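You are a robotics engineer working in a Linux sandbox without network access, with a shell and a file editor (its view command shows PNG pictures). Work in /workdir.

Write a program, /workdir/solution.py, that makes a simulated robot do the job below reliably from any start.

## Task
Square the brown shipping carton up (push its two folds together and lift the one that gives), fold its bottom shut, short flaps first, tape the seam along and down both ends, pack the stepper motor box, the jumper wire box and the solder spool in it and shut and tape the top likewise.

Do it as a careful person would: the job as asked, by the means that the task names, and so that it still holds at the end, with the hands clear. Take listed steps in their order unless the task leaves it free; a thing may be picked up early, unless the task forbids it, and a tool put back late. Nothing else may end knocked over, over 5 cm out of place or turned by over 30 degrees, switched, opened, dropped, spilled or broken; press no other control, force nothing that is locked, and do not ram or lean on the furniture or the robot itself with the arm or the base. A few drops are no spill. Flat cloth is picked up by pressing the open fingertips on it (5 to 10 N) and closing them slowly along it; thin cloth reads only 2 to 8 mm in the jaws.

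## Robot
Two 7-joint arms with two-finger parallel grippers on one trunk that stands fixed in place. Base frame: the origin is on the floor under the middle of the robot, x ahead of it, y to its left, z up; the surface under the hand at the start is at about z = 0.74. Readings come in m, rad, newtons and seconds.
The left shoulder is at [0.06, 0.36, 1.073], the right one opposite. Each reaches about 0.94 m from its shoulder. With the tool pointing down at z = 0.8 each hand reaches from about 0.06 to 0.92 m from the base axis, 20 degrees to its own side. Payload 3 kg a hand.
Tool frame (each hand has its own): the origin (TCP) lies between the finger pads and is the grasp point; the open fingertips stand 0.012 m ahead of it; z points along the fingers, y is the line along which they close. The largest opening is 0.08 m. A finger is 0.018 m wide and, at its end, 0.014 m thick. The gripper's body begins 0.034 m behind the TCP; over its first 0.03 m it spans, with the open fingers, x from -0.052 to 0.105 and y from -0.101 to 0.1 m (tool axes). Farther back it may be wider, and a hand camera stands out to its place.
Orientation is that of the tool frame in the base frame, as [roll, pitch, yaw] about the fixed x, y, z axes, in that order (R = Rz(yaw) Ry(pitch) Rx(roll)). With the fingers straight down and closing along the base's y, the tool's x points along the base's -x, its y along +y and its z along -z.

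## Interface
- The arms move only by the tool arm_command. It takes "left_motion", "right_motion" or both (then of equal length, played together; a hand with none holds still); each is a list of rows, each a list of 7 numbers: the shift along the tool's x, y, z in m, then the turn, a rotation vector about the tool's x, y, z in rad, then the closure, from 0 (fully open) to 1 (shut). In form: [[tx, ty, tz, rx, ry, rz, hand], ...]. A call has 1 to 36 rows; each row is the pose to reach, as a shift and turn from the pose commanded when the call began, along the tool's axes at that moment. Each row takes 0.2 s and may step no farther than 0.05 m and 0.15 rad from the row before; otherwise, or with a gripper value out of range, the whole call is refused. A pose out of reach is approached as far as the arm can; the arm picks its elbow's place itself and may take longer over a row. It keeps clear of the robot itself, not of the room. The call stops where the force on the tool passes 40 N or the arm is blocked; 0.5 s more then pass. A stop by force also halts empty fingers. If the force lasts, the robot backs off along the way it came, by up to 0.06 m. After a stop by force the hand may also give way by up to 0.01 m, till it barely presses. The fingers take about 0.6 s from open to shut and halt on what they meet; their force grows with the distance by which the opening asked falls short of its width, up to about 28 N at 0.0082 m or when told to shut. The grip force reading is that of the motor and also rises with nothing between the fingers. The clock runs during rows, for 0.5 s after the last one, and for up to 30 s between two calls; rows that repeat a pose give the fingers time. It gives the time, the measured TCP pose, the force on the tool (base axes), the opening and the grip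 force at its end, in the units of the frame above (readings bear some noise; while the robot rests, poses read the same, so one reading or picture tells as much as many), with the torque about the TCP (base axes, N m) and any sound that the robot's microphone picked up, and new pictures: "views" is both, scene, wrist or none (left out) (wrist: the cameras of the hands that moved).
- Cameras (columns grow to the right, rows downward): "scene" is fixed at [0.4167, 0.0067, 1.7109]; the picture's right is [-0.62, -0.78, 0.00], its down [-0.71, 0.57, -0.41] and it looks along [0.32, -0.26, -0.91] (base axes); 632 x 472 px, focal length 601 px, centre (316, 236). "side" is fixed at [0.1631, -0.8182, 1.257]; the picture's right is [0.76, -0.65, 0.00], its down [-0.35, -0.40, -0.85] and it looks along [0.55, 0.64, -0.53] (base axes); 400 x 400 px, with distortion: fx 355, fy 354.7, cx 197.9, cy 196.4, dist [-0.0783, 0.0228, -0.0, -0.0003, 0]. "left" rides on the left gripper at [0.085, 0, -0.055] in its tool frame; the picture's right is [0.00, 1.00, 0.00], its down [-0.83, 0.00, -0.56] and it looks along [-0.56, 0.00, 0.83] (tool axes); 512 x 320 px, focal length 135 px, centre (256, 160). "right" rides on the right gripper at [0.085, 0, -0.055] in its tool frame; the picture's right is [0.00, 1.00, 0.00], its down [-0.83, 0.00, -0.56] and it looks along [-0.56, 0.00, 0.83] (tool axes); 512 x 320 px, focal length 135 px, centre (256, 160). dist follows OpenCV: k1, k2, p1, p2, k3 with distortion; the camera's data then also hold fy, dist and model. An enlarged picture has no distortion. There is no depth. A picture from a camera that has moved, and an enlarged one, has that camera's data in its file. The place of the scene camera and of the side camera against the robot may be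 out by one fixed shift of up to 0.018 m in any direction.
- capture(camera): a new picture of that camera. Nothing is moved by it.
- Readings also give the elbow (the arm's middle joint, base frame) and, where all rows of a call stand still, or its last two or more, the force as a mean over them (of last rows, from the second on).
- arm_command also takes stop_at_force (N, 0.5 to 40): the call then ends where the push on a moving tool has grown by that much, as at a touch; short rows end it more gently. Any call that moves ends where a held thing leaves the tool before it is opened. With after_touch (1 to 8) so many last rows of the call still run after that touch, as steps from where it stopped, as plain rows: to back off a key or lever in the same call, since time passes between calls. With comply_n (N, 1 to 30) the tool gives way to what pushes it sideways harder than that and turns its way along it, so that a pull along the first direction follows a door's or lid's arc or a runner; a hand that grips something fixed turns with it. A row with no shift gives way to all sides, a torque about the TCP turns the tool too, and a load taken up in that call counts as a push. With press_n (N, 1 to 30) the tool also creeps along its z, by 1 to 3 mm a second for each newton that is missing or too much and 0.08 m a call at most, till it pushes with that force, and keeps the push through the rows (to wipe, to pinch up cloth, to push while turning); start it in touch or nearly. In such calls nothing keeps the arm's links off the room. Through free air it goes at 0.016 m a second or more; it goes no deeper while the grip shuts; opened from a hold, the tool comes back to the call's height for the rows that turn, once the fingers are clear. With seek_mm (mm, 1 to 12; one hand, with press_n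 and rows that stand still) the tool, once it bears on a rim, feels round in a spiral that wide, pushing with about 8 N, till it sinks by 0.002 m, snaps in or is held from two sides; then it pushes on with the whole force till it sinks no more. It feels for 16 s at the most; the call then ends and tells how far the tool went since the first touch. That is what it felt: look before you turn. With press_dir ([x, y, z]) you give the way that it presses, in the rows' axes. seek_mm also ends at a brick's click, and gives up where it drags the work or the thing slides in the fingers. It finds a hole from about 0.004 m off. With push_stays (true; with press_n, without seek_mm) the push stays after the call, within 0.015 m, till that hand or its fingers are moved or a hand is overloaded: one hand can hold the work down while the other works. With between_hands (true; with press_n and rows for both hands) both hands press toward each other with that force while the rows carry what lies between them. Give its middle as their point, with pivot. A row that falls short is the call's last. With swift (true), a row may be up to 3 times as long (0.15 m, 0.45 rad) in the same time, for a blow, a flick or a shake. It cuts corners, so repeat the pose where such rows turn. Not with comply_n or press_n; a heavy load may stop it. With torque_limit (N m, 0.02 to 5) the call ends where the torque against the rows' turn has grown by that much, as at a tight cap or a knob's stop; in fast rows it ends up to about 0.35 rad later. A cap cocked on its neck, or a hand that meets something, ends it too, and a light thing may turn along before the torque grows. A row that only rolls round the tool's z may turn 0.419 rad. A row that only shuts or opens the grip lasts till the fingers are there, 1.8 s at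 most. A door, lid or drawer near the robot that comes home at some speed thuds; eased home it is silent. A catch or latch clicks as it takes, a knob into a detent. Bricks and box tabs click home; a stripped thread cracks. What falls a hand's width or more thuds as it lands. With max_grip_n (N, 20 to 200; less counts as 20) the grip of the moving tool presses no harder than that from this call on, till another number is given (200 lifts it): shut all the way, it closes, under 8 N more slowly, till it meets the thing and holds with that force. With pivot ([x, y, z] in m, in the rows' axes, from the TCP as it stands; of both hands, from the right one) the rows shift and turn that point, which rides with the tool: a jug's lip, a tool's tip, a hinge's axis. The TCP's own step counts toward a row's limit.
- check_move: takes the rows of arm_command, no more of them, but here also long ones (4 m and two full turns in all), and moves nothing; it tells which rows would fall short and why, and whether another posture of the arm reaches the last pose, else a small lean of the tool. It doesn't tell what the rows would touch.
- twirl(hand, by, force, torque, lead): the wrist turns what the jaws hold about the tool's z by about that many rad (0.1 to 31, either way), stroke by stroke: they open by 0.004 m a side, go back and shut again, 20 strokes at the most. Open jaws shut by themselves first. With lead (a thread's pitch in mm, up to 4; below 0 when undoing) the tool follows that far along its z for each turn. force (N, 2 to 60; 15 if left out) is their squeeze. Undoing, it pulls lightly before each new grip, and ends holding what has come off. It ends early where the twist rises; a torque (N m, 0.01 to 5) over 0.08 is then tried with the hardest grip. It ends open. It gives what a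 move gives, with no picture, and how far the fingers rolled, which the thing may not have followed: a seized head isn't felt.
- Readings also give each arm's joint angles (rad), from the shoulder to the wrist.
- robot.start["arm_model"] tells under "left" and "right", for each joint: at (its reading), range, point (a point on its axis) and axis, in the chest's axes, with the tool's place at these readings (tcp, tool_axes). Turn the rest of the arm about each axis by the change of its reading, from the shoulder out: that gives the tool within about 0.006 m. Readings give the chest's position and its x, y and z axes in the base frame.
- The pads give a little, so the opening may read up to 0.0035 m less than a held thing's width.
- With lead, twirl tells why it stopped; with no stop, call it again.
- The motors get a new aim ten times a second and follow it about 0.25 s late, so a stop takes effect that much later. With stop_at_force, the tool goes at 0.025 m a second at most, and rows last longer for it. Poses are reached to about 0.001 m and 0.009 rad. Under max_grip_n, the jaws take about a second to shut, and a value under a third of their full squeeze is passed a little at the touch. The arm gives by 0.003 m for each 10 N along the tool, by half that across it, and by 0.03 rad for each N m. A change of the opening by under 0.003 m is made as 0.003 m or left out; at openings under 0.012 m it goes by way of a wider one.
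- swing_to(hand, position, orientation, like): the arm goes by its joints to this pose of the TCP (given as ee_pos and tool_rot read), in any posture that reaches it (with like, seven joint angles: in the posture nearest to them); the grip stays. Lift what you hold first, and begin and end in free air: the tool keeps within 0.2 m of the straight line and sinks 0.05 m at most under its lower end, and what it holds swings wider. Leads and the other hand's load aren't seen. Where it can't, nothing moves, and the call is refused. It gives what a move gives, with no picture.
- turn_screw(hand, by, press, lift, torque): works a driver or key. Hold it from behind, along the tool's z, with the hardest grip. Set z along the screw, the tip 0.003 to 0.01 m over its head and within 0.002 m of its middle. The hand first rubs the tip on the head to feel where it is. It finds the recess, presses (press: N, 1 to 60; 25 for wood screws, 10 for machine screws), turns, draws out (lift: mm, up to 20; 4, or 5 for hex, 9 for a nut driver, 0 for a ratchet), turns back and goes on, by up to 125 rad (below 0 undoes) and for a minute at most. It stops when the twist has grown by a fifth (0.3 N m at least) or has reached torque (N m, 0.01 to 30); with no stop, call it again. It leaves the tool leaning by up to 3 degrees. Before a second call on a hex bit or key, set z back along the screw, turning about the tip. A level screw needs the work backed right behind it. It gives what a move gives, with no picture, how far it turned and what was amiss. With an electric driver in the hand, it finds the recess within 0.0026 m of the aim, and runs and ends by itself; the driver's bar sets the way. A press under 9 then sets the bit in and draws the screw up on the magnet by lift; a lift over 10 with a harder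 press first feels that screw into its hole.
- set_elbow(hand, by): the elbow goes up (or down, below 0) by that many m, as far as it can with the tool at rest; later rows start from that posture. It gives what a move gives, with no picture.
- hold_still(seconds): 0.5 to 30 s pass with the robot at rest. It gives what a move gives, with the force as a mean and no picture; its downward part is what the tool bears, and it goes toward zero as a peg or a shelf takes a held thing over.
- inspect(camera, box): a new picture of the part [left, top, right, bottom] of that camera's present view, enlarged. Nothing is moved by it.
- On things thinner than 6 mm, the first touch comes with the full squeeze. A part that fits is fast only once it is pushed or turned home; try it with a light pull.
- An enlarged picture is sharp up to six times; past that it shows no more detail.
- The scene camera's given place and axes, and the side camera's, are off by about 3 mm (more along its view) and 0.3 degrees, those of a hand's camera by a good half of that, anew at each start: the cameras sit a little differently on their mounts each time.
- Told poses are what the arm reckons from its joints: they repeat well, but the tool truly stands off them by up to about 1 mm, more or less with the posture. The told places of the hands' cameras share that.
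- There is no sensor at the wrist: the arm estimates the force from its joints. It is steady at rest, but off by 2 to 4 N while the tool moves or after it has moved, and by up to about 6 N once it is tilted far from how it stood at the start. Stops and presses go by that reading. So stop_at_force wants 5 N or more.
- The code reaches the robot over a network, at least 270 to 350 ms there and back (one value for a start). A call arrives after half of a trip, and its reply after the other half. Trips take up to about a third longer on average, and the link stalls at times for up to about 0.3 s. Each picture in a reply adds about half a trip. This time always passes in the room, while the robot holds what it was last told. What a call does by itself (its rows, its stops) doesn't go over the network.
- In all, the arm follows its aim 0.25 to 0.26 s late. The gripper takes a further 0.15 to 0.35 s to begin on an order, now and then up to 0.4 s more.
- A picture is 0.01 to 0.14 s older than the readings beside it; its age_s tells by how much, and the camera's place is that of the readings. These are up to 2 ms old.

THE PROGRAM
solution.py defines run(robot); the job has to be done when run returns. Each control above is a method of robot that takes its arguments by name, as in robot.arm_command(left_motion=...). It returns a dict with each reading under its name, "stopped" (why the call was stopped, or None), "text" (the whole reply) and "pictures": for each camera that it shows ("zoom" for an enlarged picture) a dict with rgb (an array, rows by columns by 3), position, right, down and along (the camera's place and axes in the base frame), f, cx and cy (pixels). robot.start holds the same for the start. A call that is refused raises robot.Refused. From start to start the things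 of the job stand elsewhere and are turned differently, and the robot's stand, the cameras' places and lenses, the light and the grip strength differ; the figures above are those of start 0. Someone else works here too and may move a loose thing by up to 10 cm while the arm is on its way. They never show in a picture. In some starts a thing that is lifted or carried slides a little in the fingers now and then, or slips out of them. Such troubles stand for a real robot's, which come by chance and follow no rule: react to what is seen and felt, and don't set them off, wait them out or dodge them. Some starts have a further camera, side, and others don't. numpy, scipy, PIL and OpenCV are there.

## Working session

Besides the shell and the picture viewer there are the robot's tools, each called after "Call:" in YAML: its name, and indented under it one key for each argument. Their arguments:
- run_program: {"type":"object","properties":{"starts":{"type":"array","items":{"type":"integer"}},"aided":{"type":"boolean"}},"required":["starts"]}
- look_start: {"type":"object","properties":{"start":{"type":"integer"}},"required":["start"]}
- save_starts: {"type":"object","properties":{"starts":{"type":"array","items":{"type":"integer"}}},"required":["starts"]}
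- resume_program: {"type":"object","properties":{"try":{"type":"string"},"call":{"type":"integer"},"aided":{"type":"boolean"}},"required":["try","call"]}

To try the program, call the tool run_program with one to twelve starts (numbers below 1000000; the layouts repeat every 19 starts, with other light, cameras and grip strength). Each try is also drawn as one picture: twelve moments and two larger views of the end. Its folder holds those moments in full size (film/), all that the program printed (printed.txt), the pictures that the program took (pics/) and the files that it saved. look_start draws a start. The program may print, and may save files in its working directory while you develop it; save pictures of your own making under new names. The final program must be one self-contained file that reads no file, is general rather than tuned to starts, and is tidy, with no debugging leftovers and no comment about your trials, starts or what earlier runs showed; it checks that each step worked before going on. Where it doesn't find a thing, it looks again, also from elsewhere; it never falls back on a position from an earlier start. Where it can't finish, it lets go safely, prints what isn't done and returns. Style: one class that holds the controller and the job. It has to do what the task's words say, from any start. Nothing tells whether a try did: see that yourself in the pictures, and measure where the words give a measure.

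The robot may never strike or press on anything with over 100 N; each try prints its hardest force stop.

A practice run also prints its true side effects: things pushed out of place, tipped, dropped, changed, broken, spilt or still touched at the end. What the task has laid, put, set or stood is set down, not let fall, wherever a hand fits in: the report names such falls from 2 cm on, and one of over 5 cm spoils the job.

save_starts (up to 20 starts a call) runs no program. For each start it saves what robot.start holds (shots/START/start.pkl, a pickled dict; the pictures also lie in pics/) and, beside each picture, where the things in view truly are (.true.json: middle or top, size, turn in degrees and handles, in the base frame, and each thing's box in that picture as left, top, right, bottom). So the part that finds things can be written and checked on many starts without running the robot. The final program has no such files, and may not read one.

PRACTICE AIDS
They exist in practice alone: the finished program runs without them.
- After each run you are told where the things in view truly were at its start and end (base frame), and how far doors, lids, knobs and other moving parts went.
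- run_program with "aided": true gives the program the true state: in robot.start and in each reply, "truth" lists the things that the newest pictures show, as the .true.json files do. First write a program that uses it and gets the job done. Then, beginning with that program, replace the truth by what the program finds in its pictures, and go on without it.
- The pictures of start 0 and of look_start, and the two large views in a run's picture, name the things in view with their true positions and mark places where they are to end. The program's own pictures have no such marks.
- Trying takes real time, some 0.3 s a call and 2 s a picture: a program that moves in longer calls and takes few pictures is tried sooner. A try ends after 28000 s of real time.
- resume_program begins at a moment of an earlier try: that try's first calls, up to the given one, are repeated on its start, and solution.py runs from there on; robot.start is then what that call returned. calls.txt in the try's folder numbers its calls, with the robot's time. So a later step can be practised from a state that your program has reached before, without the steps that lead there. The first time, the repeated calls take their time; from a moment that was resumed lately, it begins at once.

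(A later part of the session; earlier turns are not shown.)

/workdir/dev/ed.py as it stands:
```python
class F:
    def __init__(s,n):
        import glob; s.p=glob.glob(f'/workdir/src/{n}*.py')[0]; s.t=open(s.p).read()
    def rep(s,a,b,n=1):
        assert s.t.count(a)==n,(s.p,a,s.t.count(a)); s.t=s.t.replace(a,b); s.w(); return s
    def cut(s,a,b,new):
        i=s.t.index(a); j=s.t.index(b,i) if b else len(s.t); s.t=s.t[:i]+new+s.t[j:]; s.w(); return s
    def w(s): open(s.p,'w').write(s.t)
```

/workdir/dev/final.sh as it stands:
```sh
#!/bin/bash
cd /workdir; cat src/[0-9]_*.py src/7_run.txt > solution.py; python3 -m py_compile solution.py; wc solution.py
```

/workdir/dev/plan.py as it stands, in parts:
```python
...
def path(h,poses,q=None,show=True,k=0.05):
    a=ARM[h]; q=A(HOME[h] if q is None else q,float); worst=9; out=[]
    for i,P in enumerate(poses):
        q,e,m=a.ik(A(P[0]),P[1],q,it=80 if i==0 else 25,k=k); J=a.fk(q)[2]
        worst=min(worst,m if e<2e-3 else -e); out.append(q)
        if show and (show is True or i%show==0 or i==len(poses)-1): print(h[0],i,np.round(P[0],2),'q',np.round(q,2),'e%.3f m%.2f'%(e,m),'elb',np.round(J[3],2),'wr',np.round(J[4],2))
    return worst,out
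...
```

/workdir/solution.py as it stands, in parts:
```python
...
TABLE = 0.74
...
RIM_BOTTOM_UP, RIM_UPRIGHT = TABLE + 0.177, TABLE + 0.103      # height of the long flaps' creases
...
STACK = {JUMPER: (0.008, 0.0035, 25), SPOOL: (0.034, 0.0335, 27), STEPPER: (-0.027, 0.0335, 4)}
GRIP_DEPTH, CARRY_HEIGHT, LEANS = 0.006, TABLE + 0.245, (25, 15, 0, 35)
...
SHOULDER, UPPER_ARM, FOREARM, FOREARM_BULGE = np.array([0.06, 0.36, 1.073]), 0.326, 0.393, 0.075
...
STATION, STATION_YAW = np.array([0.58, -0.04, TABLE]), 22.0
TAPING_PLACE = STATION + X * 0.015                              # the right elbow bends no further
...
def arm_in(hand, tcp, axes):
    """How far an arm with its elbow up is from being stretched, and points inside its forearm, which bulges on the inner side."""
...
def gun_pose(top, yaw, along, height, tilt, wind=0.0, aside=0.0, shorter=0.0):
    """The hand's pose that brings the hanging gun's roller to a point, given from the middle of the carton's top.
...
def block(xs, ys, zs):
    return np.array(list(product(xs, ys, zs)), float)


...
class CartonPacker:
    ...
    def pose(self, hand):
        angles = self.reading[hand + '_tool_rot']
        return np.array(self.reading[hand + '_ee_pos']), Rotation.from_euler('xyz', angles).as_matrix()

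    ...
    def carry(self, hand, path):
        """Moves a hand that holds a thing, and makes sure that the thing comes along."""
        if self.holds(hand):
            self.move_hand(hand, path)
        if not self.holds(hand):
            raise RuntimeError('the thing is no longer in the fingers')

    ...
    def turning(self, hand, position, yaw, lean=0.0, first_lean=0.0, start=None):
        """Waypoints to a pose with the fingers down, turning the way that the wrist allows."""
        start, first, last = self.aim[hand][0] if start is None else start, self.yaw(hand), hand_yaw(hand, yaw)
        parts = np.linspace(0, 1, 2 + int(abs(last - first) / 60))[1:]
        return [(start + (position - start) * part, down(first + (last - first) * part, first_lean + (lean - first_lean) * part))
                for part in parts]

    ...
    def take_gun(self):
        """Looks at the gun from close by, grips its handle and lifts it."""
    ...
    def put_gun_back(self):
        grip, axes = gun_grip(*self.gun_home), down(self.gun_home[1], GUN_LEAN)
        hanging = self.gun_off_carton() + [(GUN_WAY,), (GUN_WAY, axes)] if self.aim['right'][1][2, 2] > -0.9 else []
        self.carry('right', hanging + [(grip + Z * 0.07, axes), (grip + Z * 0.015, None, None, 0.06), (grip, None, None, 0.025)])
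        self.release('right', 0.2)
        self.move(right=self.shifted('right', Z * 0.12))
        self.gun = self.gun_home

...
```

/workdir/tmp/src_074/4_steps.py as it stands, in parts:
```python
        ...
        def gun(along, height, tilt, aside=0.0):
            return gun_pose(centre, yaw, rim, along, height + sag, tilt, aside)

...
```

```bash
cd /workdir; cat > tmp/e.py <<'P'
import sys; sys.path.insert(0,'dev')
from ed import F
f=F('0')
f.rep("    return UPPER_ARM + FOREARM - spans[0], np.array([wrist + (elbow - wrist) * part + aside for part in (0, 0.2) for aside in (0, bulge)])",
"    forearm = [wrist + (elbow - wrist) * part + aside for part in (0, 0.2) for aside in (0, bulge)]\n    return UPPER_ARM + FOREARM - spans[0], np.array(forearm)")
f.rep("    far, near = (arm_in('right', *gun_pose(centre + Z * (rim - TABLE), yaw, *pose))[0] for pose in ((0.148, 0.03, 16), (-0.129, 0, 72)))",
"    top = centre + Z * (rim - TABLE)\n    far, near = (arm_in('right', *gun_pose(top, yaw, *pose))[0] for pose in ((0.148, 0.03, 16), (-0.129, 0, 72)))")
f.rep("GUN: 0.6}  # the likeness","GUN: 0.6}      # the likeness")
f.rep("(-0.129, 0, 72)))\n    return abs(yaw - STATION_YAW) < 6 and np.linalg.norm(centre - TAPING_PLACE) < 0.035 and far > 0.03 and near < 0.538\n\n\ndef paced","(-0.129, 0, 72)))\n    return abs(yaw - STATION_YAW) < 6 and np.linalg.norm(centre - TAPING_PLACE) < 0.035 and far > 0.03 and near < 0.538\n\n\ndef paced")
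f=F('1'); f.t=f.t.rstrip('\n')+'\n'; f.w()
f=F('2')
f.t='\n\n'+f.t.lstrip('\n'); f.w()
f.cut("        self.loaded, self.heard = set(), ''","    # -----",'''        self.loaded, self.heard = set(), ''                     # the hands that hold a thing; the sounds so far
        self.cameras, self.views = {}, []
        self.sought, self.found, self.screens = None, None, ()  # the model fitted last, its parameters, what hides it
        self.flat = self.lying = self.carton = None             # the carton's last known pose in each of its states
        self.gun = self.gun_home = self.taped = None            # taped is the rim whose seam was done last
        self.items, self.flat_lane = {}, []                     # the things still to pack; the room that the flat carton needs
        self.taken = self.brought = None                        # the last grasp; the thing carried to the carton last

''')
f.rep("        return all(np.linalg.norm(told - aimed) < limit for told, aimed, limit in zip(self.pose(hand), self.aim[hand], (0.004, 0.04)))",
"        position, axes = (np.linalg.norm(told - aimed) for told, aimed in zip(self.pose(hand), self.aim[hand]))\n        return position < 0.004 and axes < 0.04")
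f=F('3')
f.rep("(-0.08, -0.03)), block((-0.055, 0.055)","(-0.08, -0.03)),\n                         block((-0.055, 0.055)")
f.rep("With hands about to touch the thing that was found last, makes sure that it is still there. Gives how far off it looks.","Makes sure, just before touching it, that the thing found last is still there. Gives how far off it looks.")
f=F('4')
f.rep("GUN_LEAN), 0.2), (grip + Z * 0.008, None, None, 0.06), (grip,","GUN_LEAN), 0.2),\n                         (grip + Z * 0.008, None, None, 0.06), (grip,")
f=F('5')
f.rep("self.carry('left', [(above,)] + self.turning('left', np.r_[tcp[:2], CARRY_HEIGHT], self.carton[1] - 90, lean, self.taken[2], above))",
"self.carry('left', [(above,)]\n                   + self.turning('left', np.r_[tcp[:2], CARRY_HEIGHT], self.carton[1] - 90, lean, self.taken[2], above))")
f=F('6')
f.rep("""        if self.taped == rim and (np.linalg.norm(self.gun[0] - self.gun_home[0]) > 0.025 or abs(self.gun[1] - self.gun_home[1]) > 15):
            self.take_gun()
            return self.put_gun_back()
""","""        if self.taped == rim:
            shift, turn = (np.linalg.norm(now - first) for now, first in zip(self.gun, self.gun_home))
            if shift > 0.025 or turn > 15:
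                self.take_gun()
                return self.put_gun_back()
""")
f.rep("""        return [('square the carton up', self.square_carton),
                ('turn it bottom up', self.turn_bottom_up), ('line it up', partial(self.line_up, TAPING_PLACE, RIM_BOTTOM_UP, (0, 0))),
                *closing[RIM_BOTTOM_UP],
                ('turn it upright', self.turn_upright), ("open the top's long flaps", self.open_wide),
                *((f'pack the {name}', partial(self.pack, name)) for name in STACK), *closing[RIM_UPRIGHT]]""",
"""        return [('square the carton up', self.square_carton),
                ('turn it bottom up', self.turn_bottom_up),
                ('line it up', partial(self.line_up, TAPING_PLACE, RIM_BOTTOM_UP, (0, 0))),
                *closing[RIM_BOTTOM_UP],
                ('turn it upright', self.turn_upright),
                ("open the top's long flaps", self.open_wide),
                *((f'pack the {name}', partial(self.pack, name)) for name in STACK),
                *closing[RIM_UPRIGHT]]""")
f.rep("        except (RuntimeError, LookupError, self.robot.Refused) as trouble:\n            with suppress(RuntimeError, self.robot.Refused):","        except Exception as trouble:\n            with suppress(RuntimeError, self.robot.Refused):")
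P
python3 tmp/e.py; dev/final.sh; awk 'length>132{print NR": "length}' solution.py; grep -n -B4 -A18 "^class " solution.py | cut -c1-130; grep -n -B3 -A1 "^def block" solution.py
```

```text
 1448 10178 81956 solution.py
373-                                 options={'initial_simplex': simplex, 'xatol': 0.03, 'fatol': 1, 'maxfev': 300}).x @ steps
374-    return guess
375-
376-
377:class CartonPacker:
378-    """Controller and job. A waypoint is (position, axes, closure, speed); None or nothing keeps a part."""
379-
380-    def __init__(self, robot):
381-        self.robot = robot
382-        self.reading = robot.start
383-        self.aim = {hand: self.pose(hand) for hand in SIDES}
384-        self.closure = {hand: 1 - self.gap(hand) / OPENING for hand in SIDES}
385-        self.loaded, self.heard = set(), ''                     # the hands that hold a thing; the sounds so far
386-        self.cameras, self.views = {}, []
387-        self.sought, self.found, self.screens = None, None, ()  # the model fitted last, its parameters, what hides it
388-        self.flat = self.lying = self.carton = None             # the carton's last known pose in each of its states
389-        self.gun = self.gun_home = self.taped = None            # taped is the rim whose seam was done last
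390-        self.items, self.flat_lane = {}, []                     # the things still to pack; the room that the flat carton need
391-        self.taken = self.brought = None                        # the last grasp; the thing carried to the carton last
392-
393-    # ------------------------------------------------------------------ controller
394-
395-    def call(self, control, **arguments):
217-    return [[(*pose, None, None)[:3] + (speed,) for pose in pair] for pair in pairs]
218-
219-
220:def block(xs, ys, zs):
221-    return np.array(list(product(xs, ys, zs)), float)
```

```bash
cd /workdir; cp solution.py tmp/clean_110.py; cp -r src tmp/src_110
```

```text
(no output)
```

Call:
run_program:
  starts: [1000,1001,1002,1003,1004,1005,1006,1007,1008,1009]

```text
start 1000: the program ran to its end; ended at 865 s after 493 calls; force stops 0; side effects: none; picture: runs/110_start1000/film.png
truly, at the start (base frame, m): stepper motor box middle [0.558, -0.126, 0.764], turned -50.0 degrees; brown shipping carton inside top [0.625, -0.247, 0.818], turned -155.0 degrees; jumper wire box middle [0.604, 0.088, 0.755], turned -10.0 degrees; solder spool middle [0.702, -0.045, 0.755], turned 175.0 degrees; brown shipping carton right bottom flap middle [0.44, -0.288, 0.744], turned to -0.0 degrees (shut 90.0, open 0.0); brown shipping carton back wall middle [0.507, -0.35, 0.751], turned to 178.0 degrees (shut 90.0, open 0.0); brown shipping carton back bottom flap middle [0.47, -0.27, 0.751], turned to 0.0 degrees (shut 90.0, open 0.0); brown shipping carton back top flap middle [0.544, -0.431, 0.751], turned to 0.0 degrees (shut 90.0, open 0.0); brown shipping carton front bottom flap middle [0.607, -0.207, 0.742], turned to 0.0 degrees (shut 90.0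, open 0.0); purple resistor block middle [0.662, 0.368, 0.765], turned -90.0 degrees; brown shipping carton front top flap middle [0.681, -0.368, 0.742], turned to 0.0 degrees (shut 90.0, open 0.0); brown shipping carton left wall middle [0.676, -0.273, 0.748], turned to 2.0 degrees (shut 90.0, open 0.0); brown shipping carton left bottom flap middle [0.64, -0.196, 0.748], turned to 0.0 degrees (shut 90.0, open 0.0); blue resistor block middle [0.732, 0.368, 0.765], turned -90.0 degrees; brown shipping carton left top flap middle [0.711, -0.35, 0.748], turned to 0.0 degrees (shut 90.0, open 0.0); transistor block middle [0.662, 0.42, 0.766], turned -90.0 degrees
truly, at the end (base frame, m): brown shipping carton middle [0.549, 0.037, 0.792], turned 20.0 degrees; stepper motor box middle [0.589, -0.056, 0.797], turned 20.0 degrees; brown shipping carton inside top [0.575, -0.035, 0.748], turned 20.0 degrees; jumper wire box middle [0.576, -0.022, 0.758], turned 21.0 degrees; solder spool middle [0.568, 0.001, 0.788], turned -123.0 degrees; brown shipping carton front top flap middle [0.562, 0.002, 0.843], turned to 90.4 degrees (shut 90.0, open 0.0); brown shipping carton left top flap middle [0.509, -0.058, 0.838], turned to 92.2 degrees (shut 90.0, open 0.0); brown shipping carton back top flap middle [0.595, -0.069, 0.843], turned to 90.4 degrees (shut 90.0, open 0.0); brown shipping carton left wall middle [0.473, -0.072, 0.792], turned to 87.4 degrees (shut 90.0, open 0.0); purple resistor block middle [0.662, 0.368, 0.765], turned -90.0 degrees; brown shipping carton back wall middle [0.608, -0.104, 0.792], turned to 92.6 degrees (shut 90.0, open 0.0); brown shipping carton right top flap middle [0.648, -0.009, 0.835], turned to 96.5 degrees (shut 90.0, open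 0.0); transistor block middle [0.662, 0.42, 0.766], turned -90.0 degrees; brown shipping carton front bottom flap middle [0.562, 0.002, 0.742], turned to 90.0 degrees (shut 90.0, open 0.0); brown shipping carton left bottom flap middle [0.509, -0.058, 0.747], turned to 91.5 degrees (shut 90.0, open 0.0); blue resistor block middle [0.732, 0.368, 0.765], turned -90.0 degrees
truly, parts that move: brown shipping carton right bottom flap turns from 90 (shut) to 0 (open) degrees: -0 at the start, -0.1 to 157.3 on the way, 90.7 at the end; brown shipping carton back wall turns from 90 (shut) to 0 (open) degrees: 178 at the start, 50.9 to 178 on the way, 92.6 at the end; brown shipping carton back bottom flap turns from 90 (shut) to 0 (open) degrees: 0 at the start, 0 to 90.4 on the way, 90 at the end; brown shipping carton back top flap turns from 90 (shut) to 0 (open) degrees: 0 at the start, -108.6 to 90.5 on the way, 90.4 at the end; brown shipping carton front bottom flap turns from 90 (shut) to 0 (open) degrees: 0 at the start, 0 to 90.4 on the way, 90 at the end; brown shipping carton front top flap turns from 90 (shut) to 0 (open) degrees: 0 at the start, -110.2 to 90.4 on the way, 90.4 at the end; brown shipping carton left wall turns from 90 (shut) to 0 (open) degrees: 2 at the start, 2 to 129.1 on the way, 87.4 at the end; brown shipping carton left bottom flap turns from 90 (shut) to 0 (open) degrees: 0 at the start, 0 to 158.6 on the way, 91.5 at the end
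Starting over, since a move was cut short (stopped in row 14 (right hand): the held thing left the tool; the commanded pose is now the measured one).

start 1001: the program ran to its end; ended at 762 s after 436 calls; force stops 0; side effects: none; picture: runs/110_start1001/film.png
truly, at the start (base frame, m): stepper motor box middle [0.535, 0.17, 0.764], turned -141.0 degrees; brown shipping carton inside top [0.508, -0.042, 0.818], turned -147.0 degrees; jumper wire box middle [0.862, 0.075, 0.755], turned 3.0 degrees; solder spool middle [0.669, 0.207, 0.755], turned 8.0 degrees; brown shipping carton back top flap middle [0.453, -0.235, 0.751], turned to 0.0 degrees (shut 90.0, open 0.0); brown shipping carton back wall middle [0.405, -0.16, 0.751], turned to 178.0 degrees (shut 90.0, open 0.0); brown shipping carton front top flap middle [0.58, -0.155, 0.742], turned to 0.0 degrees (shut 90.0, open 0.0); brown shipping carton left top flap middle [0.607, -0.132, 0.748], turned to 0.0 degrees (shut 90.0, open 0.0); brown shipping carton left wall middle [0.561, -0.061, 0.748], turned to 2.0 degrees (shut 90.0, open 0.0); brown shipping carton back bottom flap middle [0.358, -0.085, 0.751], turned to 0.0 degrees (shut 90.0, open 0.0); brown shipping carton right bottom flap middle [0.33, -0.107, 0.744], turned to -0.0 degrees (shut 90.0, open 0.0); brown shipping carton front bottom flap middle [0.484, -0.005, 0.742], turned to 0.0 degrees (shut 90.0, open 0.0); brown shipping carton left bottom flap middle [0.516, 0.011, 0.748], turned to 0.0 degrees (shut 90.0, open 0.0); purple resistor block middle [0.662, 0.468, 0.765], turned -90.0 degrees; transistor block middle [0.662, 0.52, 0.766], turned -90.0 degrees; blue resistor block middle [0.732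, 0.468, 0.765], turned -90.0 degrees
truly, at the end (base frame, m): brown shipping carton middle [0.545, 0.032, 0.792], turned 20.0 degrees; stepper motor box middle [0.586, -0.062, 0.797], turned -160.0 degrees; brown shipping carton inside top [0.572, -0.04, 0.748], turned 20.0 degrees; jumper wire box middle [0.575, -0.03, 0.759], turned 21.0 degrees; solder spool middle [0.566, -0.007, 0.789], turned -52.0 degrees; brown shipping carton front top flap middle [0.558, -0.004, 0.843], turned to 90.4 degrees (shut 90.0, open 0.0); brown shipping carton left top flap middle [0.505, -0.063, 0.838], turned to 92.2 degrees (shut 90.0, open 0.0); brown shipping carton back top flap middle [0.591, -0.074, 0.843], turned to 90.4 degrees (shut 90.0, open 0.0); brown shipping carton left wall middle [0.47, -0.078, 0.792], turned to 87.5 degrees (shut 90.0, open 0.0); brown shipping carton back wall middle [0.605, -0.11, 0.792], turned to 92.5 degrees (shut 90.0, open 0.0); brown shipping carton right top flap middle [0.645, -0.015, 0.835], turned to 96.7 degrees (shut 90.0, open 0.0); brown shipping carton left bottom flap middle [0.505, -0.063, 0.749], turned to 95.0 degrees (shut 90.0, open 0.0); purple resistor block middle [0.662, 0.468, 0.765], turned -90.0 degrees; brown shipping carton front bottom flap middle [0.558, -0.004, 0.742], turned to 90.0 degrees (shut 90.0, open 0.0); brown shipping carton right wall middle [0.68, 0.0, 0.792], turned to 87.5 degrees (shut 90.0, open 0.0); brown shipping carton back bottom flap middle [0.591, -0.074, 0.742], turned to 90.0 degrees (shut 90.0, open 0.0)
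truly, parts that move: brown shipping carton back top flap turns from 90 (shut) to 0 (open) degrees: 0 at the start, -109.7 to 90.5 on the way, 90.4 at the end; brown shipping carton back wall turns from 90 (shut) to 0 (open) degrees: 178 at the start, 49.5 to 178 on the way, 92.5 at the end; brown shipping carton front top flap turns from 90 (shut) to 0 (open) degrees: 0 at the start, -110.2 to 90.4 on the way, 90.4 at the end; brown shipping carton left top flap turns from 90 (shut) to 0 (open) degrees: 0 at the start, 0 to 155.1 on the way, 92.2 at the end; brown shipping carton left wall turns from 90 (shut) to 0 (open) degrees: 2 at the start, 2 to 130.5 on the way, 87.5 at the end; brown shipping carton back bottom flap turns from 90 (shut) to 0 (open) degrees: 0 at the start, 0 to 90.5 on the way, 90 at the end; brown shipping carton right bottom flap turns from 90 (shut) to 0 (open) degrees: -0 at the start, -0.1 to 152.9 on the way, 89.7 at the end; brown shipping carton front bottom flap turns from 90 (shut) to 0 (open) degrees: 0 at the start, 0 to 90.5 on the way, 90 at the end

start 1002: the program ran to its end; ended at 778 s after 456 calls; force stops 0; side effects: none; picture: runs/110_start1002/film.png
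truly, at the start (base frame, m): stepper motor box middle [0.578, -0.057, 0.764], turned 132.0 degrees; brown shipping carton inside top [0.549, -0.263, 0.818], turned -138.0 degrees; jumper wire box middle [0.704, 0.034, 0.755], turned -46.0 degrees; solder spool middle [0.488, -0.085, 0.755], turned -142.0 degrees; brown shipping carton back wall middle [0.467, -0.396, 0.751], turned to 178.0 degrees (shut 90.0, open 0.0); brown shipping carton back top flap middle [0.526, -0.462, 0.751], turned to 0.0 degrees (shut 90.0, open 0.0); brown shipping carton back bottom flap middle [0.408, -0.329, 0.751], turned to 0.0 degrees (shut 90.0, open 0.0); brown shipping carton right bottom flap middle [0.384, -0.355, 0.744], turned to -0.0 degrees (shut 90.0, open 0.0); brown shipping carton front top flap middle [0.638, -0.363, 0.742], turned to 0.0 degrees (shut 90.0, open 0.0); brown shipping carton left top flap middle [0.662, -0.336, 0.748], turned to 0.0 degrees (shut 90.0, open 0.0); brown shipping carton left wall middle [0.605, -0.273, 0.748], turned to 2.0 degrees (shut 90.0, open 0.0); brown shipping carton front bottom flap middle [0.52, -0.23, 0.742], turned to 0.0 degrees (shut 90.0, open 0.0); brown shipping carton left bottom flap middle [0.549, -0.209, 0.748], turned to 0.0 degrees (shut 90.0, open 0.0); red tape gun middle [0.64, -0.638, 0.769], turned 27.0 degrees; purple resistor block middle [0.612, 0.368, 0.765], turned -90.0 degrees; blue resistor block middle [0.682, 0.368, 0.765], turned -90.0 degrees
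truly, at the end (base frame, m): brown shipping carton middle [0.548, 0.029, 0.792], turned 22.0 degrees; stepper motor box middle [0.592, -0.069, 0.797], turned 113.0 degrees; brown shipping carton inside top [0.577, -0.042, 0.748], turned 22.0 degrees; jumper wire box middle [0.578, -0.036, 0.758], turned 23.0 degrees; solder spool middle [0.568, -0.012, 0.788], turned -111.0 degrees; brown shipping carton left top flap middle [0.511, -0.067, 0.837], turned to 93.8 degrees (shut 90.0, open 0.0); brown shipping carton front top flap middle [0.563, -0.006, 0.843], turned to 90.4 degrees (shut 90.0, open 0.0); purple resistor block middle [0.612, 0.368, 0.765], turned -90.0 degrees; brown shipping carton back top flap middle [0.598, -0.075, 0.843], turned to 90.4 degrees (shut 90.0, open 0.0); brown shipping carton left wall middle [0.477, -0.083, 0.792], turned to 87.4 degrees (shut 90.0, open 0.0); transistor block middle [0.612, 0.42, 0.766], turned -90.0 degrees; brown shipping carton back wall middle [0.612, -0.111, 0.792], turned to 92.6 degrees (shut 90.0, open 0.0); blue resistor block middle [0.682, 0.368, 0.765], turned -90.0 degrees; brown shipping carton right top flap middle [0.649, -0.014, 0.836], turned to 95.1 degrees (shut 90.0, open 0.0); block holder middle [0.647, 0.42, 0.748], turned -90.0 degrees; capacitor block middle [0.682, 0.42, 0.766], turned -90.0 degrees
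truly, parts that move: brown shipping carton back wall turns from 90 (shut) to 0 (open) degrees: 178 at the start, 47.7 to 178 on the way, 92.6 at the end; brown shipping carton back top flap turns from 90 (shut) to 0 (open) degrees: 0 at the start, -110.6 to 90.4 on the way, 90.4 at the end; brown shipping carton back bottom flap turns from 90 (shut) to 0 (open) degrees: 0 at the start, 0 to 90.3 on the way, 90 at the end; brown shipping carton right bottom flap turns from 90 (shut) to 0 (open) degrees: -0 at the start, -0 to 171.3 on the way, 94.8 at the end; brown shipping carton front top flap turns from 90 (shut) to 0 (open) degrees: 0 at the start, -110.2 to 90.4 on the way, 90.4 at the end; brown shipping carton left top flap turns from 90 (shut) to 0 (open) degrees: 0 at the start, 0 to 157.5 on the way, 93.8 at the end; brown shipping carton left wall turns from 90 (shut) to 0 (open) degrees: 2 at the start, 2 to 132.3 on the way, 87.4 at the end; brown shipping carton front bottom flap turns from 90 (shut) to 0 (open) degrees: 0 at the start, 0 to 90.4 on the way, 90 at the end

start 1003: the program ran to its end; ended at 757 s after 456 calls; force stops 0; side effects: none; picture: runs/110_start1003/film.png
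truly, at the start (base frame, m): brown shipping carton middle [0.542, -0.203, 0.742], turned -74.0 degrees; stepper motor box middle [0.635, 0.159, 0.764], turned -79.0 degrees; brown shipping carton inside top [0.499, -0.215, 0.818], turned -74.0 degrees; jumper wire box middle [0.645, 0.018, 0.755], turned -30.0 degrees; solder spool middle [0.536, 0.078, 0.755], turned 81.0 degrees; brown shipping carton back bottom flap middle [0.497, -0.372, 0.751], turned to 0.0 degrees (shut 90.0, open 0.0); brown shipping carton front bottom flap middle [0.457, -0.227, 0.742], turned to 0.0 degrees (shut 90.0, open 0.0); brown shipping carton left bottom flap middle [0.451, -0.192, 0.748], turned to 0.0 degrees (shut 90.0, open 0.0); brown shipping carton back wall middle [0.583, -0.348, 0.751], turned to 178.0 degrees (shut 90.0, open 0.0); brown shipping carton left wall middle [0.533, -0.169, 0.748], turned to 2.0 degrees (shut 90.0, open 0.0); brown shipping carton back top flap middle [0.668, -0.324, 0.751], turned to 0.0 degrees (shut 90.0, open 0.0); brown shipping carton front top flap middle [0.628, -0.179, 0.742], turned to 0.0 degrees (shut 90.0, open 0.0); brown shipping carton left top flap middle [0.614, -0.147, 0.748], turned to 0.0 degrees (shut 90.0, open 0.0)
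truly, at the end (base frame, m): brown shipping carton middle [0.552, 0.023, 0.792], turned 22.0 degrees; stepper motor box middle [0.599, -0.073, 0.797], turned -68.0 degrees; brown shipping carton inside top [0.581, -0.048, 0.748], turned 22.0 degrees; jumper wire box middle [0.585, -0.04, 0.759], turned 23.0 degrees; solder spool middle [0.578, -0.018, 0.789], turned 69.0 degrees; brown shipping carton left top flap middle [0.516, -0.073, 0.837], turned to 92.6 degrees (shut 90.0, open 0.0); brown shipping carton front top flap middle [0.567, -0.012, 0.843], turned to 90.4 degrees (shut 90.0, open 0.0); brown shipping carton back top flap middle [0.602, -0.081, 0.843], turned to 90.4 degrees (shut 90.0, open 0.0); brown shipping carton left wall middle [0.481, -0.089, 0.792], turned to 87.4 degrees (shut 90.0, open 0.0); brown shipping carton back wall middle [0.617, -0.116, 0.792], turned to 92.6 degrees (shut 90.0, open 0.0); purple resistor block middle [0.612, 0.468, 0.765], turned -90.0 degrees; brown shipping carton right top flap middle [0.653, -0.02, 0.834], turned to 97.3 degrees (shut 90.0, open 0.0); brown shipping carton left bottom flap middle [0.516, -0.073, 0.745], turned to 89.7 degrees (shut 90.0, open 0.0); transistor block middle [0.612, 0.52, 0.766], turned -90.0 degrees; brown shipping carton front bottom flap middle [0.567, -0.012, 0.742], turned to 90.0 degrees (shut 90.0, open 0.0); blue resistor block middle [0.682, 0.468, 0.765], turned -90.0 degrees
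truly, parts that move: brown shipping carton back bottom flap turns from 90 (shut) to 0 (open) degrees: 0 at the start, 0 to 90.5 on the way, 90 at the end; brown shipping carton front bottom flap turns from 90 (shut) to 0 (open) degrees: 0 at the start, 0 to 90.5 on the way, 90 at the end; brown shipping carton left bottom flap turns from 90 (shut) to 0 (open) degrees: 0 at the start, 0 to 154.2 on the way, 89.7 at the end; brown shipping carton back wall turns from 90 (shut) to 0 (open) degrees: 178 at the start, 48 to 178 on the way, 92.6 at the end; brown shipping carton left wall turns from 90 (shut) to 0 (open) degrees: 2 at the start, 2 to 132 on the way, 87.4 at the end; brown shipping carton back top flap turns from 90 (shut) to 0 (open) degrees: 0 at the start, -110 to 90.5 on the way, 90.4 at the end; brown shipping carton front top flap turns from 90 (shut) to 0 (open) degrees: 0 at the start, -110.3 to 90.4 on the way, 90.4 at the end; brown shipping carton left top flap turns from 90 (shut) to 0 (open) degrees: 0 at the start, 0 to 155.8 on the way, 92.6 at the end

start 1004: the program ran to its end; ended at 923 s after 529 calls; force stops 0; side effects: none; picture: runs/110_start1004/film.png
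truly, at the start (base frame, m): brown shipping carton middle [0.681, -0.16, 0.742], turned -80.0 degrees; stepper motor box middle [0.925, 0.18, 0.764], turned 6.0 degrees; brown shipping carton inside top [0.637, -0.168, 0.818], turned -80.0 degrees; jumper wire box middle [0.548, 0.119, 0.755], turned -176.0 degrees; solder spool middle [0.813, 0.147, 0.755], turned 143.0 degrees; brown shipping carton left bottom flap middle [0.591, -0.141, 0.748], turned to 0.0 degrees (shut 90.0, open 0.0); brown shipping carton front bottom flap middle [0.594, -0.176, 0.742], turned to 0.0 degrees (shut 90.0, open 0.0); brown shipping carton back bottom flap middle [0.62, -0.324, 0.751], turned to 0.0 degrees (shut 90.0, open 0.0); brown shipping carton left wall middle [0.675, -0.126, 0.748], turned to 2.0 degrees (shut 90.0, open 0.0); brown shipping carton back wall middle [0.708, -0.308, 0.751], turned to 178.0 degrees (shut 90.0, open 0.0); brown shipping carton left top flap middle [0.758, -0.111, 0.748], turned to 0.0 degrees (shut 90.0, open 0.0); brown shipping carton front top flap middle [0.769, -0.145, 0.742], turned to 0.0 degrees (shut 90.0, open 0.0); brown shipping carton back top flap middle [0.795, -0.292, 0.751], turned to 0.0 degrees (shut 90.0, open 0.0); purple resistor block middle [0.712, 0.468, 0.765], turned -90.0 degrees
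truly, at the end (base frame, m): brown shipping carton middle [0.548, 0.023, 0.792], turned 24.0 degrees; stepper motor box middle [0.594, -0.073, 0.797], turned 114.0 degrees; brown shipping carton inside top [0.579, -0.047, 0.748], turned 24.0 degrees; jumper wire box middle [0.579, -0.039, 0.758], turned -156.0 degrees; solder spool middle [0.569, -0.016, 0.788], turned 101.0 degrees; brown shipping carton left top flap middle [0.513, -0.074, 0.837], turned to 93.7 degrees (shut 90.0, open 0.0); brown shipping carton front top flap middle [0.563, -0.012, 0.843], turned to 90.4 degrees (shut 90.0, open 0.0); brown shipping carton left wall middle [0.479, -0.091, 0.792], turned to 87.5 degrees (shut 90.0, open 0.0); brown shipping carton back top flap middle [0.6, -0.08, 0.843], turned to 90.4 degrees (shut 90.0, open 0.0); brown shipping carton back wall middle [0.615, -0.115, 0.792], turned to 92.5 degrees (shut 90.0, open 0.0); brown shipping carton right top flap middle [0.65, -0.017, 0.836], turned to 95.5 degrees (shut 90.0, open 0.0); brown shipping carton left bottom flap middle [0.513, -0.074, 0.746], turned to 90.4 degrees (shut 90.0, open 0.0); brown shipping carton front bottom flap middle [0.563, -0.012, 0.742], turned to 90.0 degrees (shut 90.0, open 0.0); brown shipping carton back bottom flap middle [0.6, -0.08, 0.742], turned to 90.0 degrees (shut 90.0, open 0.0); brown shipping carton right wall middle [0.684, -0.001, 0.792], turned to 87.5 degrees (shut 90.0, open 0.0)
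truly, parts that move: brown shipping carton left bottom flap turns from 90 (shut) to 0 (open) degrees: 0 at the start, 0 to 157 on the way, 90.4 at the end; brown shipping carton front bottom flap turns from 90 (shut) to 0 (open) degrees: 0 at the start, 0 to 90.4 on the way, 90 at the end; brown shipping carton back bottom flap turns from 90 (shut) to 0 (open) degrees: 0 at the start, 0 to 90.4 on the way, 90 at the end; brown shipping carton left wall turns from 90 (shut) to 0 (open) degrees: 2 at the start, 2 to 132 on the way, 87.5 at the end; brown shipping carton back wall turns from 90 (shut) to 0 (open) degrees: 178 at the start, 48 to 178 on the way, 92.5 at the end; brown shipping carton left top flap turns from 90 (shut) to 0 (open) degrees: 0 at the start, 0 to 157.4 on the way, 93.7 at the end; brown shipping carton front top flap turns from 90 (shut) to 0 (open) degrees: 0 at the start, -110.2 to 90.4 on the way, 90.4 at the end; brown shipping carton back top flap turns from 90 (shut) to 0 (open) degrees: 0 at the start, -110 to 90.5 on the way, 90.4 at the end
Starting over, since a move was cut short (stopped in row 6 (right hand): the held thing left the tool; the commanded pose is now the measured one).

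start 1005: the program ran to its end; ended at 727 s after 501 calls; force stops 0; side effects: none; picture: runs/110_start1005/film.png
truly, at the start (base frame, m): stepper motor box middle [0.527, -0.049, 0.764], turned 114.0 degrees; brown shipping carton inside top [0.615, -0.199, 0.818], turned 171.0 degrees; jumper wire box middle [0.681, 0.1, 0.755], turned 141.0 degrees; solder spool middle [0.484, 0.15, 0.755], turned -101.0 degrees; brown shipping carton back wall middle [0.459, -0.218, 0.751], turned to 178.0 degrees (shut 90.0, open 0.0); brown shipping carton back top flap middle [0.445, -0.306, 0.751], turned to 0.0 degrees (shut 90.0, open 0.0); brown shipping carton front top flap middle [0.593, -0.33, 0.742], turned to 0.0 degrees (shut 90.0, open 0.0); brown shipping carton left wall middle [0.642, -0.248, 0.748], turned to 2.0 degrees (shut 90.0, open 0.0); brown shipping carton back bottom flap middle [0.474, -0.131, 0.751], turned to 0.0 degrees (shut 90.0, open 0.0); brown shipping carton left top flap middle [0.628, -0.332, 0.748], turned to 0.0 degrees (shut 90.0, open 0.0); brown shipping carton right bottom flap middle [0.438, -0.129, 0.744], turned to -0.0 degrees (shut 90.0, open 0.0); brown shipping carton front bottom flap middle [0.622, -0.155, 0.742], turned to 0.0 degrees (shut 90.0, open 0.0); brown shipping carton left bottom flap middle [0.656, -0.165, 0.748], turned to 0.0 degrees (shut 90.0, open 0.0); purple resistor block middle [0.612, 0.468, 0.765], turned -90.0 degrees; blue resistor block middle [0.682, 0.468, 0.765], turned -90.0 degrees
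truly, at the end (base frame, m): brown shipping carton middle [0.574, 0.034, 0.866], turned -158.0 degrees; stepper motor box middle [0.741, 0.07, 0.764], turned 45.0 degrees; brown shipping carton inside top [0.603, -0.037, 0.911], turned -158.0 degrees; jumper wire box middle [0.78, 0.199, 0.755], turned 90.0 degrees; solder spool middle [0.68, 0.21, 0.755], turned -46.0 degrees; brown shipping carton right bottom flap middle [0.532, -0.067, 0.91], turned to 94.2 degrees (shut 90.0, open 0.0); brown shipping carton front bottom flap middle [0.588, -0.001, 0.917], turned to 90.4 degrees (shut 90.0, open 0.0); brown shipping carton right wall middle [0.496, -0.08, 0.866], turned to 87.7 degrees (shut 90.0, open 0.0); brown shipping carton back bottom flap middle [0.611, -0.075, 0.917], turned to 90.4 degrees (shut 90.0, open 0.0); brown shipping carton back wall middle [0.626, -0.111, 0.866], turned to 92.3 degrees (shut 90.0, open 0.0); red tape gun middle [0.37, -0.108, 0.827], turned -133.0 degrees; brown shipping carton left bottom flap middle [0.668, -0.01, 0.911], turned to 93.9 degrees (shut 90.0, open 0.0); brown shipping carton front top flap middle [0.574, 0.033, 0.778], turned to 1.4 degrees (shut 90.0, open 0.0); brown shipping carton right top flap middle [0.496, -0.079, 0.782], turned to -0.1 degrees (shut 90.0, open 0.0); brown shipping carton back top flap middle [0.625, -0.11, 0.778], turned to 1.0 degrees (shut 90.0, open 0.0); brown shipping carton left wall middle [0.704, 0.003, 0.866], turned to 87.7 degrees (shut 90.0, open 0.0)
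truly, parts that move: brown shipping carton back wall turns from 90 (shut) to 0 (open) degrees: 178 at the start, 48.6 to 178 on the way, 92.3 at the end; brown shipping carton back top flap turns from 90 (shut) to 0 (open) degrees: 0 at the start, 0 to 1.4 on the way, 1 at the end; brown shipping carton front top flap turns from 90 (shut) to 0 (open) degrees: 0 at the start, 0 to 1.6 on the way, 1.4 at the end; brown shipping carton left wall turns from 90 (shut) to 0 (open) degrees: 2 at the start, 2 to 131.3 on the way, 87.7 at the end; brown shipping carton back bottom flap turns from 90 (shut) to 0 (open) degrees: 0 at the start, 0 to 90.4 on the way, 90.4 at the end; brown shipping carton left top flap turns from 90 (shut) to 0 (open) degrees: 0 at the start, 0 to 0 on the way, 0 at the end; brown shipping carton right bottom flap turns from 90 (shut) to 0 (open) degrees: -0 at the start, -0.1 to 158.2 on the way, 94.2 at the end; brown shipping carton front bottom flap turns from 90 (shut) to 0 (open) degrees: 0 at the start, 0 to 90.4 on the way, 90.4 at the end
Starting over, since a move was cut short (stopped in row 5 (right hand): the held thing left the tool; the commanded pose is now the measured one).
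Starting over, since the thing has been moved.
Starting over, since the thing has been moved.
Starting over, since the thing has been moved.
Starting over, since the thing has been moved.
Starting over, since the thing has been moved.
Starting over, since the thing has been moved.
Starting over, since the thing has been moved.
Starting over, since the thing has been moved.
Starting over, since the thing has been moved.
Starting over, since the thing has been moved.
Starting over, since the thing has been moved.
Starting over, since the thing has been moved.
Stopped, since it failed again and again. Not done: tape the bottom; turn it upright; open the top's long flaps; pack the jumper wire box; pack the solder spool; pack the stepper motor box; fold the top's short flaps; fold the top's long flaps; tape the top

start 1006: the program ran to its end; ended at 904 s after 538 calls; force stops 0; side effects: none; picture: runs/110_start1006/film.png
truly, at the start (base frame, m): brown shipping carton middle [0.525, -0.254, 0.742], turned -110.0 degrees; stepper motor box middle [0.562, 0.021, 0.764], turned 120.0 degrees; brown shipping carton inside top [0.483, -0.238, 0.818], turned -110.0 degrees; jumper wire box middle [0.696, -0.115, 0.755], turned -89.0 degrees; solder spool middle [0.684, 0.006, 0.755], turned 174.0 degrees; brown shipping carton back top flap middle [0.557, -0.425, 0.751], turned to 0.0 degrees (shut 90.0, open 0.0); brown shipping carton back wall middle [0.474, -0.394, 0.751], turned to 178.0 degrees (shut 90.0, open 0.0); brown shipping carton back bottom flap middle [0.39, -0.364, 0.751], turned to 0.0 degrees (shut 90.0, open 0.0); brown shipping carton right bottom flap middle [0.382, -0.398, 0.744], turned to -0.0 degrees (shut 90.0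, open 0.0); brown shipping carton front top flap middle [0.609, -0.284, 0.742], turned to 0.0 degrees (shut 90.0, open 0.0); brown shipping carton left bottom flap middle [0.458, -0.192, 0.748], turned to 0.0 degrees (shut 90.0, open 0.0); red tape gun middle [0.609, -0.693, 0.769], turned 24.0 degrees; brown shipping carton left top flap middle [0.617, -0.25, 0.748], turned to 0.0 degrees (shut 90.0, open 0.0); brown shipping carton left wall middle [0.537, -0.221, 0.748], turned to 2.0 degrees (shut 90.0, open 0.0); brown shipping carton front bottom flap middle [0.442, -0.223, 0.742], turned to 0.0 degrees (shut 90.0, open 0.0); purple resistor block middle [0.612, 0.368, 0.765], turned -90.0 degrees
truly, at the end (base frame, m): brown shipping carton middle [0.55, 0.03, 0.792], turned 21.0 degrees; stepper motor box middle [0.593, -0.067, 0.797], turned 111.0 degrees; brown shipping carton inside top [0.578, -0.042, 0.748], turned 21.0 degrees; jumper wire box middle [0.581, -0.033, 0.758], turned 22.0 degrees; solder spool middle [0.572, -0.009, 0.788], turned -105.0 degrees; brown shipping carton left top flap middle [0.512, -0.066, 0.837], turned to 93.6 degrees (shut 90.0, open 0.0); brown shipping carton front top flap middle [0.564, -0.006, 0.843], turned to 90.4 degrees (shut 90.0, open 0.0); purple resistor block middle [0.612, 0.368, 0.765], turned -90.0 degrees; brown shipping carton back top flap middle [0.598, -0.075, 0.843], turned to 90.3 degrees (shut 90.0, open 0.0); brown shipping carton left wall middle [0.477, -0.081, 0.792], turned to 87.4 degrees (shut 90.0, open 0.0); transistor block middle [0.612, 0.42, 0.766], turned -90.0 degrees; brown shipping carton back wall middle [0.612, -0.111, 0.792], turned to 92.6 degrees (shut 90.0, open 0.0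); blue resistor block middle [0.682, 0.368, 0.765], turned -90.0 degrees; brown shipping carton right top flap middle [0.651, -0.015, 0.835], turned to 96.1 degrees (shut 90.0, open 0.0); block holder middle [0.647, 0.42, 0.748], turned -90.0 degrees; capacitor block middle [0.682, 0.42, 0.766], turned -90.0 degrees
truly, parts that move: brown shipping carton back top flap turns from 90 (shut) to 0 (open) degrees: 0 at the start, -110 to 90.4 on the way, 90.3 at the end; brown shipping carton back wall turns from 90 (shut) to 0 (open) degrees: 178 at the start, 49.3 to 178 on the way, 92.6 at the end; brown shipping carton back bottom flap turns from 90 (shut) to 0 (open) degrees: 0 at the start, 0 to 90.5 on the way, 90 at the end; brown shipping carton right bottom flap turns from 90 (shut) to 0 (open) degrees: -0 at the start, -0 to 161.8 on the way, 93.3 at the end; brown shipping carton front top flap turns from 90 (shut) to 0 (open) degrees: 0 at the start, -109.8 to 90.4 on the way, 90.4 at the end; brown shipping carton left bottom flap turns from 90 (shut) to 0 (open) degrees: 0 at the start, 0 to 154.2 on the way, 89.7 at the end; brown shipping carton left top flap turns from 90 (shut) to 0 (open) degrees: 0 at the start, 0 to 157.1 on the way, 93.6 at the end; brown shipping carton left wall turns from 90 (shut) to 0 (open) degrees: 2 at the start, 2 to 130.7 on the way, 87.4 at the end
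Starting over, since the solder spool has been moved.

start 1007: the program ran to its end; ended at 753 s after 456 calls; force stops 0; side effects: none; picture: runs/110_start1007/film.png
truly, at the start (base frame, m): stepper motor box middle [0.596, -0.104, 0.764], turned 104.0 degrees; brown shipping carton inside top [0.626, -0.296, 0.818], turned -155.0 degrees; jumper wire box middle [0.719, 0.111, 0.755], turned -30.0 degrees; solder spool middle [0.747, -0.013, 0.755], turned 143.0 degrees; brown shipping carton back bottom flap middle [0.471, -0.318, 0.751], turned to 0.0 degrees (shut 90.0, open 0.0); brown shipping carton right bottom flap middle [0.441, -0.337, 0.744], turned to -0.0 degrees (shut 90.0, open 0.0); brown shipping carton back wall middle [0.508, -0.399, 0.751], turned to 178.0 degrees (shut 90.0, open 0.0); brown shipping carton front bottom flap middle [0.607, -0.256, 0.742], turned to 0.0 degrees (shut 90.0, open 0.0); brown shipping carton back top flap middle [0.545, -0.48, 0.751], turned to 0.0 degrees (shut 90.0, open 0.0); brown shipping carton left bottom flap middle [0.641, -0.245, 0.748], turned to 0.0 degrees (shut 90.0, open 0.0); brown shipping carton left wall middle [0.676, -0.322, 0.748], turned to 2.0 degrees (shut 90.0, open 0.0); brown shipping carton front top flap middle [0.681, -0.417, 0.742], turned to 0.0 degrees (shut 90.0, open 0.0); transistor block middle [0.662, 0.42, 0.766], turned -90.0 degrees; brown shipping carton left top flap middle [0.712, -0.399, 0.748], turned to 0.0 degrees (shut 90.0, open 0.0); purple resistor block middle [0.662, 0.368, 0.765], turned -90.0 degrees; block holder middle [0.697, 0.42, 0.748], turned -90.0 degrees
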